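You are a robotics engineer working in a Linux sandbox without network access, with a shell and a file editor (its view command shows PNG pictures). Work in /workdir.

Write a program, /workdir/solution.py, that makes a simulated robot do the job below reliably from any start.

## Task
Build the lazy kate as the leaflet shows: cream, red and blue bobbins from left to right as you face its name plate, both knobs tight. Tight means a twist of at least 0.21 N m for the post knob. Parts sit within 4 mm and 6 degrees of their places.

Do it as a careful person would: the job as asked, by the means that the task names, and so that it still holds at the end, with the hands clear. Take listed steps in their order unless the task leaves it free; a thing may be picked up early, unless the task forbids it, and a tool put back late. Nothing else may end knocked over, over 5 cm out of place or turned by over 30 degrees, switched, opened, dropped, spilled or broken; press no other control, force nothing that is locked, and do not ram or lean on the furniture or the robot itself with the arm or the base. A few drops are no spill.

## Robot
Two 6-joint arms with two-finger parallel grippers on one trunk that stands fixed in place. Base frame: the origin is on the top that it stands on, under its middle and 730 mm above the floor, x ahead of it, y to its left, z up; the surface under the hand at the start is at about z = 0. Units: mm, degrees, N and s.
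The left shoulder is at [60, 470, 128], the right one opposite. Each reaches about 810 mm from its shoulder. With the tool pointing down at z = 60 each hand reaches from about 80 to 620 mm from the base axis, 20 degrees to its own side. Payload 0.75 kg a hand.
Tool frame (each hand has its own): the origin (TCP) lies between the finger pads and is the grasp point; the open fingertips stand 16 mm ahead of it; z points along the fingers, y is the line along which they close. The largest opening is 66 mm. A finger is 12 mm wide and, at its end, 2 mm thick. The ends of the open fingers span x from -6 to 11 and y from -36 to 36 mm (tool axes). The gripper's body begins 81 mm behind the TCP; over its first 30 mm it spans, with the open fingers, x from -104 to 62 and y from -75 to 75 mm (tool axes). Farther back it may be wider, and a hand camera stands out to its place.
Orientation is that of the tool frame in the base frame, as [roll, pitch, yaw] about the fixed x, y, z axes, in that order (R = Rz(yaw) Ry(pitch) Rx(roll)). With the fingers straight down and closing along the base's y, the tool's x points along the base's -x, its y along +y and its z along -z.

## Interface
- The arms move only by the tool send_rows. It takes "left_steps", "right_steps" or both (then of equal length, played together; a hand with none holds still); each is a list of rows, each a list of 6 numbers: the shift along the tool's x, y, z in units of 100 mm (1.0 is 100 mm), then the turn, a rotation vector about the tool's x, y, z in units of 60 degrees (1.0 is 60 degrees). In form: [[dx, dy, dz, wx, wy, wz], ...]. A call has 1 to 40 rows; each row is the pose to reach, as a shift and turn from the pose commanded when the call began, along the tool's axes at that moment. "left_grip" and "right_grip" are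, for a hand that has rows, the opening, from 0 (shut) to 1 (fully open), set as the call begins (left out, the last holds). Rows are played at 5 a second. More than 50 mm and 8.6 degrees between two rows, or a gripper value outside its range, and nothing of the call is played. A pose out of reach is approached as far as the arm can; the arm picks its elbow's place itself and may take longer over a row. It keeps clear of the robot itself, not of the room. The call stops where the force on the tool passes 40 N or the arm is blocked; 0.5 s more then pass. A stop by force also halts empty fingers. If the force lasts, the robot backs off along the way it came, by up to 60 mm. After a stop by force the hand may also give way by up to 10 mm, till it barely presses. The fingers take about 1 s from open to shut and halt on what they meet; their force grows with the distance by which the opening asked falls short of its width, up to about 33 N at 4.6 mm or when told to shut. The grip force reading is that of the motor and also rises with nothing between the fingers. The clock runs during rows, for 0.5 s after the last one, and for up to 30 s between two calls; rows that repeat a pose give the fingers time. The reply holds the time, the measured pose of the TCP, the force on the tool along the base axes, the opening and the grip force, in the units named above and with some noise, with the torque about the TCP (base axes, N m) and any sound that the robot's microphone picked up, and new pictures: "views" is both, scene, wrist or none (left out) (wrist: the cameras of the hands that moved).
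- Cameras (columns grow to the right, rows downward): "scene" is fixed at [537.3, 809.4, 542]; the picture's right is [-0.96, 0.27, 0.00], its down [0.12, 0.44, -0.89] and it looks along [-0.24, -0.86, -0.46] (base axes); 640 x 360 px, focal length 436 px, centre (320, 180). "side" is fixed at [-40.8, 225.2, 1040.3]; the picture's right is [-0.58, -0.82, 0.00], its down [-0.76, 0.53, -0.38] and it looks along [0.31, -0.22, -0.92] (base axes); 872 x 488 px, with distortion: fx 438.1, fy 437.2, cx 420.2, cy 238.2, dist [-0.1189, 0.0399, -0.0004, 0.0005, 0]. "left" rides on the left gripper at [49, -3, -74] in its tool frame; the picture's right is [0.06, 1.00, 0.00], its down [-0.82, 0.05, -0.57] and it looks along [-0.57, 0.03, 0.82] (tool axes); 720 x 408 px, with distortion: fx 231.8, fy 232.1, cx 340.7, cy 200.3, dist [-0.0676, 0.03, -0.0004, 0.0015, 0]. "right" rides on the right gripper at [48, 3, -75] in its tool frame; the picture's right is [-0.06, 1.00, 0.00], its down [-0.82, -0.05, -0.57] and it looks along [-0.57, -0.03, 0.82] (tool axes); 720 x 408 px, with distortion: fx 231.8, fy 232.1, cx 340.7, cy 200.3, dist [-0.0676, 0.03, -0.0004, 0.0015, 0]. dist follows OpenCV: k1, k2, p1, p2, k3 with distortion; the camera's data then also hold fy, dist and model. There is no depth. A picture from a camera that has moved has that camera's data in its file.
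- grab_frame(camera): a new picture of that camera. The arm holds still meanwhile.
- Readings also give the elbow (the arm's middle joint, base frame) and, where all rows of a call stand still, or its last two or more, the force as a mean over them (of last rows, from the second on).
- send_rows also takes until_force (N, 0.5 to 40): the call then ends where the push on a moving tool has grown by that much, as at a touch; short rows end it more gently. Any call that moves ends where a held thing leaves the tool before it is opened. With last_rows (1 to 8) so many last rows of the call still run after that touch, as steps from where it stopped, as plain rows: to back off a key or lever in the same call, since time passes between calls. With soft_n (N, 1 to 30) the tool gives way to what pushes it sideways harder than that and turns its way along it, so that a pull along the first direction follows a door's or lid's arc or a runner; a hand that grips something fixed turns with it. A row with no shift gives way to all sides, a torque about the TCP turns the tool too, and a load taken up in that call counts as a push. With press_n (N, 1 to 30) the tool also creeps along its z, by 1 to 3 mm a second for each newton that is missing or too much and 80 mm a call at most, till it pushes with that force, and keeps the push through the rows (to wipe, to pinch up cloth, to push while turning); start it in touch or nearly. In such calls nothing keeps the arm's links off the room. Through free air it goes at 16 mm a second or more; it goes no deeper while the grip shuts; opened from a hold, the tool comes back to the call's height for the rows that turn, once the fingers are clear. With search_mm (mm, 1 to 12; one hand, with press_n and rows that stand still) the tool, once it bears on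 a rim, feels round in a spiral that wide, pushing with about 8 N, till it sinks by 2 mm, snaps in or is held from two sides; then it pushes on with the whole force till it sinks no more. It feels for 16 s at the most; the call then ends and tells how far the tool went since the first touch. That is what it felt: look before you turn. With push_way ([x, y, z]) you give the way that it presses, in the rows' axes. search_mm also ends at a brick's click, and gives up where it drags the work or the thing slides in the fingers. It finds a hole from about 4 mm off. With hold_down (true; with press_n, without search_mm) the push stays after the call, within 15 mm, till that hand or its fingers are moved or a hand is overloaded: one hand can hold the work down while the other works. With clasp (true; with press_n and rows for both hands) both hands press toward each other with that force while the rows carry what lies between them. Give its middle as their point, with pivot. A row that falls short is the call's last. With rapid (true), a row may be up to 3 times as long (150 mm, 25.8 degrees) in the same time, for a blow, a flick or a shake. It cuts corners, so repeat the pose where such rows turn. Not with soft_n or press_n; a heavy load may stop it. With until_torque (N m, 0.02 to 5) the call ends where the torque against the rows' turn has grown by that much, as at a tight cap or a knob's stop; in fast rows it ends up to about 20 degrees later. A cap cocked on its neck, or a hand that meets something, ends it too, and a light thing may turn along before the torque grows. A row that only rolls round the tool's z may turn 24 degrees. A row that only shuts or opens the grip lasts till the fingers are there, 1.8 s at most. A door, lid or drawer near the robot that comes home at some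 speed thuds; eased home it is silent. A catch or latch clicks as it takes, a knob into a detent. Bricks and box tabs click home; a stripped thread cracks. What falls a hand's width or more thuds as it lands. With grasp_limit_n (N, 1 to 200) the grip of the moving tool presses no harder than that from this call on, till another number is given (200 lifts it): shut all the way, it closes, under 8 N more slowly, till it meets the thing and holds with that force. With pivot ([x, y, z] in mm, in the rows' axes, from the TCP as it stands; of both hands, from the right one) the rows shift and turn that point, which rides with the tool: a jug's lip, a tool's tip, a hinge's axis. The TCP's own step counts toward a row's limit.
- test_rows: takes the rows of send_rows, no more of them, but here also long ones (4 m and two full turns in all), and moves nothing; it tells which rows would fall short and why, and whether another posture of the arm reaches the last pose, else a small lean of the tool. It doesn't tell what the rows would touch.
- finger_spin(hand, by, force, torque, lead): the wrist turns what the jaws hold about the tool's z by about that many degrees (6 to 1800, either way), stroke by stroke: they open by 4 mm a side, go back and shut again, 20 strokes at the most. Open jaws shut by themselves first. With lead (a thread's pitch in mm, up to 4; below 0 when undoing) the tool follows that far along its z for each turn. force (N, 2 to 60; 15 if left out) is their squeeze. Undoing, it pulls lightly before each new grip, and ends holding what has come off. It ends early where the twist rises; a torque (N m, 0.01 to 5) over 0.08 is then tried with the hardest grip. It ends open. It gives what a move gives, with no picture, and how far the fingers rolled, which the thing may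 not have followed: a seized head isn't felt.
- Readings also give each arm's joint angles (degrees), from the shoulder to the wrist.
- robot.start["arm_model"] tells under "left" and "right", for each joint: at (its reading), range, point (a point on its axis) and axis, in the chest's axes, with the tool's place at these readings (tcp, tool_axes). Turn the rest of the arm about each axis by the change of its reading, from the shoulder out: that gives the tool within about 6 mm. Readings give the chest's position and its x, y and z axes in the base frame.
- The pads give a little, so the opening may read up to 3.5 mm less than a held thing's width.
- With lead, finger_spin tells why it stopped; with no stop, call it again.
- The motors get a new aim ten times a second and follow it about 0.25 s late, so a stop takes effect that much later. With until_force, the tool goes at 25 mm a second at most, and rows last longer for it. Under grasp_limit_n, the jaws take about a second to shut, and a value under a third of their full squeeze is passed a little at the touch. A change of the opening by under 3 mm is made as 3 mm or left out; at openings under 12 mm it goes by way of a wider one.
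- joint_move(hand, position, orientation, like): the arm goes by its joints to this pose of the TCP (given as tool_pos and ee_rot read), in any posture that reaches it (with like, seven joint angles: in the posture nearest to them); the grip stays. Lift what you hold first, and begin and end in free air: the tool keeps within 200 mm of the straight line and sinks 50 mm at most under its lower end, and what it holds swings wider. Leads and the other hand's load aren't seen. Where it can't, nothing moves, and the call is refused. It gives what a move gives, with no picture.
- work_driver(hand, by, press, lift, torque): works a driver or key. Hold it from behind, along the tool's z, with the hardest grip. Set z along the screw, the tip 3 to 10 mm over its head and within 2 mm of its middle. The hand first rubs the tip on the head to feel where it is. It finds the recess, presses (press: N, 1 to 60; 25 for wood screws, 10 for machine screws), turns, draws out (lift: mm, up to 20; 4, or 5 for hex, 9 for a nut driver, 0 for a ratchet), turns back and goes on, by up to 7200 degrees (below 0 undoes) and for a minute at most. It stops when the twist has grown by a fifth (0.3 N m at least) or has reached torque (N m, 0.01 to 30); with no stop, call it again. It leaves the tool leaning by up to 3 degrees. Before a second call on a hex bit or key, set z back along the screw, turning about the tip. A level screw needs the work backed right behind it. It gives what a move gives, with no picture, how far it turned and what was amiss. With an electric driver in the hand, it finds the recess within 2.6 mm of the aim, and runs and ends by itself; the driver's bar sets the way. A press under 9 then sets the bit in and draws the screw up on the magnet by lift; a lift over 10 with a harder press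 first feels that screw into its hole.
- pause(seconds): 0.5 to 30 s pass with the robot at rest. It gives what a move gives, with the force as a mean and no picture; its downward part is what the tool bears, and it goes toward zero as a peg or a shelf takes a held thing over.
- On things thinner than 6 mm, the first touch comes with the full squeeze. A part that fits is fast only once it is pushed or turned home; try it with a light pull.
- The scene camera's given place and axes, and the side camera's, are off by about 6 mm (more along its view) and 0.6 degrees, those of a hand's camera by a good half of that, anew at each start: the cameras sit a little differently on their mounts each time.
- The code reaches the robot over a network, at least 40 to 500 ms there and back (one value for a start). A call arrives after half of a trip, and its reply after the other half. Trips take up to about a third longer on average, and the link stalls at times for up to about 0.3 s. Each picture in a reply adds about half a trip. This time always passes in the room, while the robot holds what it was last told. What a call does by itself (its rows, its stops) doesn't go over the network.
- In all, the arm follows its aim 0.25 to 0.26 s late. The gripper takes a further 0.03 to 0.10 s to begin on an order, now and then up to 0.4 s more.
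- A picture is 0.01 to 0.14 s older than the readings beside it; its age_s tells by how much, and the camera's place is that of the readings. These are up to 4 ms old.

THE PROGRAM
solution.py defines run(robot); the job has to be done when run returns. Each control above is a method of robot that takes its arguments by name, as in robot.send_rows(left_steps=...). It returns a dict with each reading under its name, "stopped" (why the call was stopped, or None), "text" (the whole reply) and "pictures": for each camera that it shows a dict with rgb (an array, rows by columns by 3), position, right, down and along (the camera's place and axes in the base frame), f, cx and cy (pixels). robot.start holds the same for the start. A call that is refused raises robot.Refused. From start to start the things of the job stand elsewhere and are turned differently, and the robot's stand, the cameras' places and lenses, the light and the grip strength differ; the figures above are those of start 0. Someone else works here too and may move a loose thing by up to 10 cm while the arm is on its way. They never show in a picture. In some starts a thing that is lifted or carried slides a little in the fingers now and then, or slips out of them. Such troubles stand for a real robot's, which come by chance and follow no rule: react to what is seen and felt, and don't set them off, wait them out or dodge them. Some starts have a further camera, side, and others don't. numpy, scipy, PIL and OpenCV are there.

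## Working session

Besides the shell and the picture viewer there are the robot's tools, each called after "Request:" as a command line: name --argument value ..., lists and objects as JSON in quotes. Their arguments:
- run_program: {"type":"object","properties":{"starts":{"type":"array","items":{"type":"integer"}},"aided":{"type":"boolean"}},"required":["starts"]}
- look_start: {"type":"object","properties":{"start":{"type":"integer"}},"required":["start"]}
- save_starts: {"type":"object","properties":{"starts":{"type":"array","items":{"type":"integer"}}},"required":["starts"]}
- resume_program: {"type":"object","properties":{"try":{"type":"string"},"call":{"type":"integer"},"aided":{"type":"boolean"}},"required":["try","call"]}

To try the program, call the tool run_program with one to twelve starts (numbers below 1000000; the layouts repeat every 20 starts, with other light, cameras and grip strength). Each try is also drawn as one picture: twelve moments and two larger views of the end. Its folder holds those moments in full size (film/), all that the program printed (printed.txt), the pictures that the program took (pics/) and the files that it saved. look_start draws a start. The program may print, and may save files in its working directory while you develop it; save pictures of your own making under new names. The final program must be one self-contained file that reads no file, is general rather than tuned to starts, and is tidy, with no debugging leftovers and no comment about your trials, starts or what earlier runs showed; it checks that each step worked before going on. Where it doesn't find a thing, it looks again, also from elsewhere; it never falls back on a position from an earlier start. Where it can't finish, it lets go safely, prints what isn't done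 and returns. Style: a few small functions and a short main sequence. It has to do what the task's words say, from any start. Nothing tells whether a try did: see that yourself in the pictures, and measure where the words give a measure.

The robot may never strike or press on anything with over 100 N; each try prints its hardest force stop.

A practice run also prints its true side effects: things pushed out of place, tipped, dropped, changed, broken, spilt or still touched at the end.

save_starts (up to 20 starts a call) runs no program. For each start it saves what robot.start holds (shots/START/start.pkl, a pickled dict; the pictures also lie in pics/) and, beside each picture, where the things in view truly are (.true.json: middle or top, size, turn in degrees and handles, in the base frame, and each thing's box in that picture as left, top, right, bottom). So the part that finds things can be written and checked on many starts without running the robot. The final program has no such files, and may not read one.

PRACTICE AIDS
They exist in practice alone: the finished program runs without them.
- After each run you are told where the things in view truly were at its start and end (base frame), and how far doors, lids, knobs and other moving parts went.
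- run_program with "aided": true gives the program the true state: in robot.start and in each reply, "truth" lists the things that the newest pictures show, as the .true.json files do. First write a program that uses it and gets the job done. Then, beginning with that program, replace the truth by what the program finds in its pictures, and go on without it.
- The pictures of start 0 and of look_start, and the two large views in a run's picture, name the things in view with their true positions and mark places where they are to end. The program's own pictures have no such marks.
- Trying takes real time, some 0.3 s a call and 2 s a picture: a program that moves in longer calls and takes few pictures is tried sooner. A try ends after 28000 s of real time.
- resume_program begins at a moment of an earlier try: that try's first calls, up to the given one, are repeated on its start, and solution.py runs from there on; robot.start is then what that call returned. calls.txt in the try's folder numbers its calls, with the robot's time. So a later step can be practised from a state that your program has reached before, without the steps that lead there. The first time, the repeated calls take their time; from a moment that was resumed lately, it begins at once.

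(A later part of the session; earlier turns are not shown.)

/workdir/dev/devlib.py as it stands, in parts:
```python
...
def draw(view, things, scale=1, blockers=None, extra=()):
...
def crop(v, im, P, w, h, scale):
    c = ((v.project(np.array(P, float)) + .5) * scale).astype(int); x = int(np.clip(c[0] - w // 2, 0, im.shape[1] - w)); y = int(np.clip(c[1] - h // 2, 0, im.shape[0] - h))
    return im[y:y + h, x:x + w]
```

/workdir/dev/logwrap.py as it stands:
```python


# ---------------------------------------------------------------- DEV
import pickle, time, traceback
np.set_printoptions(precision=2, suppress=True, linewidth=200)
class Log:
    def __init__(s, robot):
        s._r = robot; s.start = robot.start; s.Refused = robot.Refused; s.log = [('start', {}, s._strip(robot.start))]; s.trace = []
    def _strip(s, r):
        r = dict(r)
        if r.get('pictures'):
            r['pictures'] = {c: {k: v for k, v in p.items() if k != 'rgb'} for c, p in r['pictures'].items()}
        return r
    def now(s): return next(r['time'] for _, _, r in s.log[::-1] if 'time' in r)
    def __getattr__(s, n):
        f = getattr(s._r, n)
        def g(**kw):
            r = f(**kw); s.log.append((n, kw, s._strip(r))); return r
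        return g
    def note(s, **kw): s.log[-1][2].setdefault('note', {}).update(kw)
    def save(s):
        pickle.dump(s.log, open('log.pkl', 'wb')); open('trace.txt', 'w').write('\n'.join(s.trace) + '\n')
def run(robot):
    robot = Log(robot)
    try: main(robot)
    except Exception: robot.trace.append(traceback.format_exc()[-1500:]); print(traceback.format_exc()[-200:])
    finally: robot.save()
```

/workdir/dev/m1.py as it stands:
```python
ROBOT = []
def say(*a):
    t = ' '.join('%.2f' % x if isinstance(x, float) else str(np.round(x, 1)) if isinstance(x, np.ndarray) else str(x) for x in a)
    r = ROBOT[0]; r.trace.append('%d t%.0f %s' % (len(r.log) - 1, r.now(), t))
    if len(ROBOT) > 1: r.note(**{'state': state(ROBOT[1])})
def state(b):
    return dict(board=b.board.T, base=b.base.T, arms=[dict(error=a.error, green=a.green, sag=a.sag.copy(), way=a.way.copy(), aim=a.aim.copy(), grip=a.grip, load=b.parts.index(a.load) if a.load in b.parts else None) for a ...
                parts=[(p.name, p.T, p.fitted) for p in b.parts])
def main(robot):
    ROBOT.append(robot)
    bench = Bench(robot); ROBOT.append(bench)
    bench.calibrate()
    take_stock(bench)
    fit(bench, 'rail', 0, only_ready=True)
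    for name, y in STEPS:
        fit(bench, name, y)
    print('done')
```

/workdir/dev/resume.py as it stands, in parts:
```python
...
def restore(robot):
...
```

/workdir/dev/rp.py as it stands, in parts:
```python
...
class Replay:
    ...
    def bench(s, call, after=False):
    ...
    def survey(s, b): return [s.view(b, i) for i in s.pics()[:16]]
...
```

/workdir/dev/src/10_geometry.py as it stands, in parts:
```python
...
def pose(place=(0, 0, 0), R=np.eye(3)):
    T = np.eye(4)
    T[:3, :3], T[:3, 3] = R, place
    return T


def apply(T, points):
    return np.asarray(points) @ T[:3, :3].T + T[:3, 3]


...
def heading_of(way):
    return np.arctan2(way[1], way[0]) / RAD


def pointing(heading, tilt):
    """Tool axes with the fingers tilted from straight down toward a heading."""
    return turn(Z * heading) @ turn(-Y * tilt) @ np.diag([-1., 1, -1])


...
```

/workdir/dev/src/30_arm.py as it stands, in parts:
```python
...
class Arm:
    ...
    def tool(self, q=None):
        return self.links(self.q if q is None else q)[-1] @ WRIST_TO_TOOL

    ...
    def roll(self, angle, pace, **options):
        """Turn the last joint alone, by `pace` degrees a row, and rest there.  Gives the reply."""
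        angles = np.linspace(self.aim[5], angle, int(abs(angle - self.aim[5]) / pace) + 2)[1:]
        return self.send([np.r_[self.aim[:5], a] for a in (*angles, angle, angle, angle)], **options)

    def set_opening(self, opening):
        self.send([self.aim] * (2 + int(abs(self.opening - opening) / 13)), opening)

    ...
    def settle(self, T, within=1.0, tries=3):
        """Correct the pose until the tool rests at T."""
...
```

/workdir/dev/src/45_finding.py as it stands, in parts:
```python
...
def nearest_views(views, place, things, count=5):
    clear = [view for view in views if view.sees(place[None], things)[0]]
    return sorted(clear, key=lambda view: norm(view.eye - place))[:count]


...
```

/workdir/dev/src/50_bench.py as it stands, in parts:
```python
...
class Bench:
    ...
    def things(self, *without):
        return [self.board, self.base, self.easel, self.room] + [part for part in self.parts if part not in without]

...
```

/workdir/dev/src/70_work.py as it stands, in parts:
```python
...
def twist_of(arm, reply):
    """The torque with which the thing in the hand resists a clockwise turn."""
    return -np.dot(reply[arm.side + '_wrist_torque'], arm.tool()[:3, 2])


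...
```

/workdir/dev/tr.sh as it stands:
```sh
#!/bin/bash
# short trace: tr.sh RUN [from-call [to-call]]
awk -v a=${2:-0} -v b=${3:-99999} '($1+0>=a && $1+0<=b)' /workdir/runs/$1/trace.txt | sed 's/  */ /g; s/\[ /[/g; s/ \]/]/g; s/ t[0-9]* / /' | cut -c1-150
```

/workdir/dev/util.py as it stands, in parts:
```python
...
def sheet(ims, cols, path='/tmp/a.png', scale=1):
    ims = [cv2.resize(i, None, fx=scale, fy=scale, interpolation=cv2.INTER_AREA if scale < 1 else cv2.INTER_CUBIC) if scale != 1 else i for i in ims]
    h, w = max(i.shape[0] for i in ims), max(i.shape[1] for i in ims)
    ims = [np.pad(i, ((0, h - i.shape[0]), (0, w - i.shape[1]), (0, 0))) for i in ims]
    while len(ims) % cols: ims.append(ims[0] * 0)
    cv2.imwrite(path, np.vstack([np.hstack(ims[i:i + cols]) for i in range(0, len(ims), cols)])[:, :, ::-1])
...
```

```bash
cd /workdir/dev; ./tr.sh 012_start66 | tail -22 | head -14; echo; ./tr.sh 012_start44 | grep -a "knob" | head; echo;  grep -h "confirm" ../runs/012*/trace.txt | sed 's/ bobbin//' | awk '{k=$4; a[k]=a[k]" "$5} END{for(k in a) print k":"a[k]}' | python3 -c "
import sys
for l in sys.stdin:
    k,v=l.split(':'); v=sorted(map(float,v.split())); print(k,len(v),v[:12],v[len(v)//2])"; echo; grep -h " found" ../runs/012*/trace.txt | sed 's/ bobbin//' | awk '{k=$4; a[k]=a[k]" "$5} END{for(k in a) print k":"a[k]}' | python3 -c "
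import sys
for l in sys.stdin:
    k,v=l.split(':'); v=sorted(map(float,v.split())); print(k,len(v),v[:10],v[len(v)//2])"; for s in 73 61 57 69 52 44 67 60 50 54 48; do echo "== $s: $(grep -c watch ../runs/012_start$s/trace.txt) watches"; grep -h "TROUBLE" ../runs/012_start$s/trace.txt | sed 's/stopped in row.*hand)://; s/; the comm.*//' | cut -c1-90 | head -5; done
```

```text
48 grip [0.7 -0.4 -1.3 0. 0.2 0.2] 28.50
49 TROUBLE no free way for the right arm
49 TROUBLE no free way for the right arm
49 TROUBLE no free way for the right arm
49 TROUBLE no free way for the right arm
49 TROUBLE no free way for the right arm
49 TROUBLE no free way for the right arm
49 TROUBLE no free way for the right arm
49 TROUBLE no free way for the right arm
49 TROUBLE no free way for the right arm
49 TROUBLE no free way for the right arm
Traceback (most recent call last):
 File "solution.py", line 1569, in run
 try: main(robot)

36 found knob 0.63 [207.5 289.6 17.9] 1.00
36 found knob 0.58 [160.5 428.8 10.7] 0.82
479 PLAN knob True left 0.02 [207.5 289.6 17.9] [311.3 148.2 175.5]
482 confirm knob 0.69 66 [0.4 0.5 -0. -0.4 -0.5 -0.5]
<run_path>.Lost: a knob lies where no hand can grip it

whorl 34 [0.0, 0.67, 0.71, 0.73, 0.73, 0.73, 0.74, 0.75, 0.75, 0.75, 0.77, 0.77] 0.8
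rod 33 [0.58, 0.64, 0.64, 0.66, 0.66, 0.67, 0.68, 0.68, 0.7, 0.72, 0.72, 0.72] 0.75
red 12 [0.04, 0.7, 0.71, 0.75, 0.75, 0.77, 0.78, 0.81, 0.81, 0.81, 0.82, 0.83] 0.78
rail 17 [0.41, 0.61, 0.68, 0.71, 0.8, 0.84, 0.84, 0.92, 0.92, 0.93, 0.95, 0.95] 0.92
cream 12 [0.05, 0.65, 0.68, 0.76, 0.77, 0.78, 0.8, 0.83, 0.83, 0.83, 0.84, 0.85] 0.8
knob 44 [0.41, 0.43, 0.49, 0.49, 0.58, 0.58, 0.58, 0.58, 0.59, 0.61, 0.63, 0.64] 0.71
post 22 [0.67, 0.69, 0.75, 0.76, 0.77, 0.77, 0.77, 0.79, 0.8, 0.8, 0.82, 0.82] 0.82
blue 12 [0.02, 0.62, 0.68, 0.69, 0.7, 0.71, 0.74, 0.74, 0.75, 0.77, 0.79, 0.81] 0.74

whorl 37 [0.76, 0.77, 0.8, 0.8, 0.8, 0.8, 0.81, 0.82, 0.83, 0.83] 0.87
rod 36 [0.62, 0.63, 0.66, 0.68, 0.68, 0.68, 0.68, 0.68, 0.69, 0.69] 0.74
red 13 [0.62, 0.65, 0.67, 0.67, 0.7, 0.76, 0.76, 0.78, 0.8, 0.81] 0.76
rail 16 [0.75, 0.83, 0.84, 0.86, 0.87, 0.88, 0.89, 0.9, 0.9, 0.9] 0.9
cream 13 [0.43, 0.68, 0.69, 0.69, 0.7, 0.73, 0.74, 0.75, 0.76, 0.78] 0.74
knob 28 [0.51, 0.53, 0.53, 0.57, 0.58, 0.58, 0.58, 0.58, 0.61, 0.61] 0.67
post 24 [0.67, 0.7, 0.73, 0.74, 0.74, 0.75, 0.76, 0.76, 0.76, 0.77] 0.78
blue 13 [0.5, 0.52, 0.57, 0.59, 0.6, 0.61, 0.61, 0.63, 0.65, 0.65] 0.61
== 73: 16 watches
317 t626 TROUBLE the blue bobbin is not where it was
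== 61: 23 watches
667 t1263 TROUBLE the right arm was stopped:  the held thing left the tool
780 t1416 TROUBLE the knob does not go into its place
782 t1419 TROUBLE the right arm was stopped:  the held thing left the tool
== 57: 14 watches
244 t493 TROUBLE the whorl is not where it was
== 69: 17 watches
490 t946 TROUBLE the left arm was stopped:  the held thing left the tool
== 52: 14 watches
285 t520 TROUBLE the red bobbin is not where it was
677 t1281 TROUBLE the right arm was stopped:  the held thing left the tool
== 44: 14 watches
443 t843 TROUBLE the rail is not where it was
== 67: 15 watches
46 t112 TROUBLE the right arm was stopped:  the held thing left the tool
460 t849 TROUBLE the knob is not in the left hand
653 t1268 TROUBLE the right arm was stopped:  the held thing left the tool
== 60: 17 watches
== 50: 19 watches
552 t1101 TROUBLE the knob is not where it was
666 t1373 TROUBLE the right arm was stopped:  the held thing left the tool
707 t1458 TROUBLE the right arm was stopped:  the force on the tool passed its limit at 40
710 t1467 TROUBLE the right arm was stopped:  the force on the tool passed its limit at 41
713 t1472 TROUBLE the right arm was stopped:  the force on the tool passed its limit at 40
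== 54: 17 watches
== 48: 17 watches
238 t443 TROUBLE the cream bobbin is not where it was
512 t952 TROUBLE the left arm was stopped:  the held thing left the tool
602 t1142 TROUBLE the right arm was stopped:  the held thing left the tool
642 t1215 TROUBLE the right arm was stopped:  the force on the tool passed its limit at 40
646 t1224 TROUBLE the right arm was stopped:  the force on the tool passed its limit at 40
```

```bash
cd /workdir/dev; export OMP_NUM_THREADS=1; ./tr.sh 012_start67 37 75; echo; ./tr.sh 012_start69 37 60;  ./tr.sh 012_start69 478 520; echo; ./tr.sh 012_start44 435 475; echo; ./tr.sh 012_start57 37 60; grep -c sink ../runs/012*/trace.txt
```

```text
37 PLAN rail False right 11.26 [491.2 53.4 16.3] [207.1 19.1 16.]
39 confirm rail 0.71 222 [-0. -0.2 -0.3 0. -0.5 -0.1]
44 grip [2.2 1. -1.3 -0.2 -0. -0.2] 26.90
46 TROUBLE the right arm was stopped: stopped in row 7 (right hand): the held thing left the tool; the commanded pose is now the measured one
56 found rail 0.87 [428.9 42. 21.6] 1.00
56 PLAN rail True left 0.55 [428.9 42. 21.6] [307. 19.3 159.5]
56 PLAN rod True right 0.19 [396.7 -325.8 86.] [307. 91.3 93.]
58 confirm rod 0.83 94 [-0.1 -0.2 -0.5 0.4 0.3 0.3]
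61 grip [-0.4 -0.2 -0.5 -0. -0.2 -0.1] 7.00
67 watch [118.6 186.2 167.1] -88.19
68 measure 0.76 1 [1.5 2.4 1.7 1.1 -0.2 0.] base [-0.1 -0.1 0.1] 0.93
74 measure 0.72 1 [-0.1 -0.8 -1.3 0.2 -0.3 -0.] base [-0. -0. 0.] 0.94

37 PLAN rail False None 0 [466.7 -12.3 19.] None
39 confirm rail 0.92 413 [-0.3 -0.3 0. -0. 0. 0.]
41 press [0.9 -1. -4.1 0.2 -0.2 -0.3] 30 0
42 pulled [4.5 -5.3 -6.3 -0.3 -0.2 0.1]
52 found rail 0.96 [449.3 -14.4 20.4] 0.90
52 PLAN rail True right 1.07 [449.3 -14.4 20.4] [307.9 17.6 159.5]
52 PLAN rod True right 0.10 [396.6 -328.1 85.7] [308.2 89.6 93.]
54 confirm rod 0.82 96 [0.1 -0.1 -0.3 0.1 0.1 0.6]
57 grip [-0.4 0.7 -0.2 0.1 0.2 0.3] 6.50
478 seated 0.81 [0.3 0.3 -0.2 -0.1 0.3 0.3] [array([0.3, 132.6]), array([1.3, -133.6])]
483 PLAN knob True left 0.05 [264.8 352.4 17.7] [308.9 148.8 175.5]
485 confirm knob 0.79 65 [-0.3 0.3 -0.3 -0.8 2.7 -0.]
488 grip [0.1 -0.2 0. 0.1 -0.1 0.] 26.90
490 TROUBLE the left arm was stopped: stopped in row 6 (left hand): the held thing left the tool; the commanded pose is now the measured one
500 found knob 0.78 [328.8 279.3 19.8] -0.99
500 PLAN knob False left 0.93 [328.8 279.3 19.8] [393.9 257. 22.5]
502 confirm knob 0.63 75 [-0.2 0.3 0.7 1. -0.5 0.]
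505 grip [-0.3 0.5 -1.7 -0.1 0.3 0.] 25.00
508 measure 0.60 10 [0.1 -1.4 -2. 3.6 -0.1 -1.1] base [-0.5 0.4 0.] 0.93
514 PLAN knob False left 1.86 [393.9 257. 22.5] [393.9 257. 18.]
516 confirm knob 0.71 52 [-3.5 0.5 0.3 -1.6 0.2 1.1]

438 seated 0.74 [0.2 0.4 -1.2 -0.1 -0.1 0.8] []
441 PLAN rail True left 4.47 [499.9 244.2 20.6] [310.6 16.1 159.5]
443 confirm rail 0.41 154 [-0.1 0.1 -0.3 0.1 0.3 0.]
443 TROUBLE the rail is not where it was
451 found rail 0.84 [498.4 243.8 16.2] 1.00
451 PLAN rail True left 4.60 [498.4 243.8 16.2] [310.6 16.1 159.5]
453 confirm rail 0.92 156 [0.1 -0.2 -0.3 -0.1 0.4 0.]
457 grip [0.2 0.5 -1.2 0.2 0.3 0.2] 25.40
463 watch [146.4 -74.5 232.] 118.28
464 measure 0.83 1 [-0.4 -0.3 -0.1 0.4 1. -0.2] base [0. 0. -0.] 0.00
469 measure 0.88 1 [0.1 0.3 1.4 -0. -0.4 -0.] base [-0.2 0.1 0.] 0.91
470 sink 177.50 [-0.3 0.3 4.5 -0.1 -0.3 -0.2]
471 sink 168.50 [0.2 1.2 5.3 -0.2 -0.3 -0.2]
472 sink 168.50 [-1.3 0.4 2.1 -0.1 -0.1 -0.4]
473 sink 156.50 [-0. 1.2 2.8 -0.1 -0.3 -0.2]

39 confirm rail 0.84 327 [-0.3 0.2 0. -0.1 1.5 -0.1]
41 press [0.7 0.6 -2.9 -0.3 0.1 -0.2] 37 0
42 pulled [3.4 6.5 -1.4 0.2 -0.2 0.5]
53 found rail 0.90 [452.4 124.3 15.9] 1.00
53 PLAN rail False left 4.32 [452.4 124.3 15.9] [329.4 381.9 16.]
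55 confirm rail 0.68 155 [0.3 0.1 -0.2 -0. -2.3 0.]
58 grip [0.6 -0.8 -0.8 -0.1 -0.2 0.] 26.90
../runs/012_start44/trace.txt:37
../runs/012_start48/trace.txt:43
../runs/012_start50/trace.txt:38
../runs/012_start52/trace.txt:38
../runs/012_start54/trace.txt:48
../runs/012_start57/trace.txt:36
../runs/012_start60/trace.txt:53
../runs/012_start61/trace.txt:40
../runs/012_start66/trace.txt:0
../runs/012_start67/trace.txt:36
../runs/012_start69/trace.txt:36
../runs/012_start73/trace.txt:38
```

```bash
cd /workdir/dev; export OMP_NUM_THREADS=1; cat > t18.py <<'E'
from rp import *
ims = []
for run, P in (('012_start44', (160.5, 428.8, 10)), ('012_start44', (163, -334, 13)), ('012_start50', (188.7, -278.6, 20))):
    R = Replay(run); b = R.bench(36); V = R.survey(b); P = np.array(P)
    for v in nearest_views(V, P, b.things(*[p for p in b.parts if p.name == 'knob']), 5):
        ims.append(crop(v, draw(v, b.parts, 4, b.things()), P, 280, 280, 4))
    while len(ims) % 5: ims.append(ims[0] * 0)
sheet(ims, 5)
E
python3 t18.py
```

```text
(no output)
```

View /tmp/a.png

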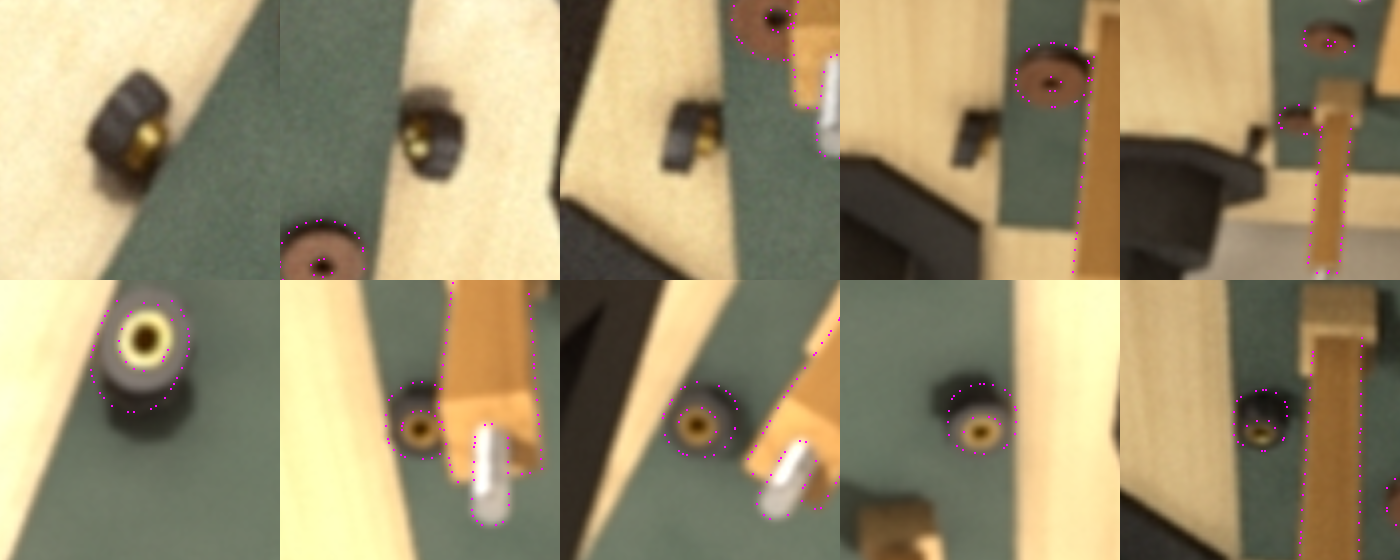

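```bash
cd /workdir/dev; export OMP_NUM_THREADS=1; cat > k.py <<'E'
def regrip(arm, place, angle, offset, height):
    arm.set_opening(45)
    arm.roll(angle, 20)
    arm.settle(pose(place + Z * height, pointing(heading_of(arm.tool()[:3, 1]) - 90, 0)) @ pose(-X * offset), 1.0, 3)
    arm.set_opening(0)
def main(robot):
    b = restore(robot); arm = b.arms[0]
    post = max((p for p in b.parts if p.name == 'post'), key=lambda p: p.T[1, 3]); place = np.r_[apply(post.T, Z * 77)[:2], 175.5]
    regrip(arm, place, -150, 0, 11)
    r = arm.roll(150, 12, until_torque=0.1); say('stroke', arm.q[5], twist_of(arm, r))
    for offset, height in ((3.5, 9), (0, 9), (3.5, 13), (2, 9), (5, 9)):
        regrip(arm, place, -30, offset, height); out = []; p0 = arm.tool()[:3, 3]
        say('variant', offset, height, (inv(arm.tool()) @ np.r_[place, 1])[:3], arm.opening)
        try:
            for k in range(18):
                t = twist_of(arm, arm.roll(arm.aim[5] + 4, 5)); out.append('%.0f/%.1f' % (t * 100, arm.opening))
                if t > 0.5 or arm.opening < 23.5: break
        except Trouble: pass
        say(' '.join(out), 'drift', arm.tool()[:3, 3] - p0)
        regrip(arm, place, 0, 3.5, 9); out = []
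        for k in range(8):
            out.append('%.0f' % (100 * twist_of(arm, arm.roll(arm.aim[5] - 5, 5))))
        say('undo', ' '.join(out))
    arm.set_opening(45)
    print('\n'.join(robot.trace))
E
python3 resume.py 012_start48 492 k.py; sed -n '490,496p' ../runs/012_start48/calls.txt | cut -c1-150
```

```text
resume at 492
490 909.6 s send_rows
491 911.6 s send_rows
492 918.0 s send_rows
493 919.3 s send_rows
494 923.7 s send_rows
495 924.6 s send_rows
496 925.6 s send_rows
```

Request:
resume_program --try "012_start48" --call 492

```text
start 48: the program ran to its end; ended at 1139 s after 150 calls; force stops 0; side effects: none; picture: runs/013_start48/film.png
truly, at the start (base frame, mm): steel rod middle [395.0, -205.0, 86.0], turned -90.0 degrees; brake whorl middle [175.0, -183.0, 14.0], turned -59.0 degrees; cream yarn bobbin middle [320.0, 275.0, 55.0], turned -18.0 degrees; steel rod middle [395.0, -265.0, 86.0], turned -90.0 degrees; brake whorl middle [312.0, -177.0, 14.0], turned -58.0 degrees; red yarn bobbin middle [404.0, 240.0, 55.0], turned -107.0 degrees; steel rod middle [395.0, -325.0, 86.0], turned -90.0 degrees; brake whorl middle [399.0, -388.0, 14.0], turned 125.0 degrees; blue yarn bobbin middle [425.0, 362.0, 55.0], turned -132.0 degrees; post middle [225.0, 250.0, 91.0], turned -90.0 degrees; post middle [225.0, -210.0, 91.0], turned -90.0 degrees; top rail middle [409.0, 23.0, 20.0], turned 93.0 degrees; post knob middle [202.0, 355.0, 18.0], turned -54.0 degrees; post knob middle [321.0, -406.0, 18.0], turned 59.0 degrees; lazy kate base middle [305.0, 20.0, 26.0], turned -90.0 degrees; lazy kate kit board middle [335.0, 20.0, 19.0], turned -90.0 degrees
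truly, at the end (base frame, mm): steel rod middle [305.0, -53.0, 93.0], turned -75.0 degrees; brake whorl middle [306.0, 91.0, 47.0], turned -119.0 degrees; cream yarn bobbin middle [306.0, 91.0, 98.0], turned -30.0 degrees; steel rod middle [305.0, 19.0, 93.0], turned -57.0 degrees; brake whorl middle [306.0, 20.0, 47.0], turned 179.0 degrees; red yarn bobbin middle [306.0, 20.0, 98.0], turned -141.0 degrees; steel rod middle [306.0, 91.0, 93.0], turned -45.0 degrees; brake whorl middle [306.0, -52.0, 47.0], turned 141.0 degrees; blue yarn bobbin middle [306.0, -53.0, 98.0], turned -148.0 degrees; post middle [306.0, 151.0, 100.0], turned -92.0 degrees; post middle [305.0, -112.0, 100.0], turned -90.0 degrees; top rail middle [306.0, 19.0, 159.0], turned 90.0 degrees; post knob middle [306.0, 151.0, 175.0], turned -88.0 degrees; post knob middle [321.0, -406.0, 18.0], turned 59.0 degrees; lazy kate base middle [305.0, 19.0, 26.0], turned -90.0 degrees; lazy kate kit board middle [335.0, 20.0, 19.0], turned -90.0 degrees
0 t918 restored
4 t931 stroke 59.67 -0.11
10 t940 variant 3.50 9 [ 3.9 -0.4  8.2] 27.00
24 t959 15/27.0 21/27.0 23/26.6 17/26.6 7/26.2 -6/25.5 7/25.1 20/25.1 26/25.1 32/25.1 42/25.1 43/25.1 49/25.1 51/25.1 drift [-1.5  0.4  0.5]
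38 t979 undo -33 -20 -15 7 0 -10 -25 -33
43 t987 variant 0 9 [-0.6 -0.7  8.8] 25.10
58 t1007 29/25.1 41/25.1 41/25.5 43/25.8 43/25.8 16/25.8 21/25.5 14/24.7 24/24.3 25/23.9 28/24.3 27/24.3 23/23.9 17/23.6 -15/21.3 drift [3.8 9.4 1. ]
72 t1028 undo -25 -23 -19 1 -4 -18 -27 -32
77 t1034 variant 3.50 13 [ 3.3 -0.4 12.6] 25.10
79 t1037 28/25.1 55/25.1 drift [ 0.7 -0.3  0. ]
93 t1058 undo -30 -19 -16 -10 5 -9 -26 -33
99 t1066 variant 2 9 [ 0.5 -0.2  8.3] 25.10
114 t1087 36/25.1 48/25.1 47/25.5 42/25.8 45/26.2 37/26.2 7/25.8 4/25.1 14/24.7 25/24.3 30/24.3 35/24.3 24/23.9 17/23.6 -16/21.7 drift [4.5 9.5 1.1]
128 t1107 undo -25 -24 -18 6 -4 -15 -30 -33
133 t1114 variant 5 9 [ 3.7 -0.3  7.6] 25.10
136 t1118 26/25.1 50/25.1 59/25.1 drift [0.5 0.5 0.2]
149 t1137 undo -30 -23 -18 4 -1 -16 -33 -33
```

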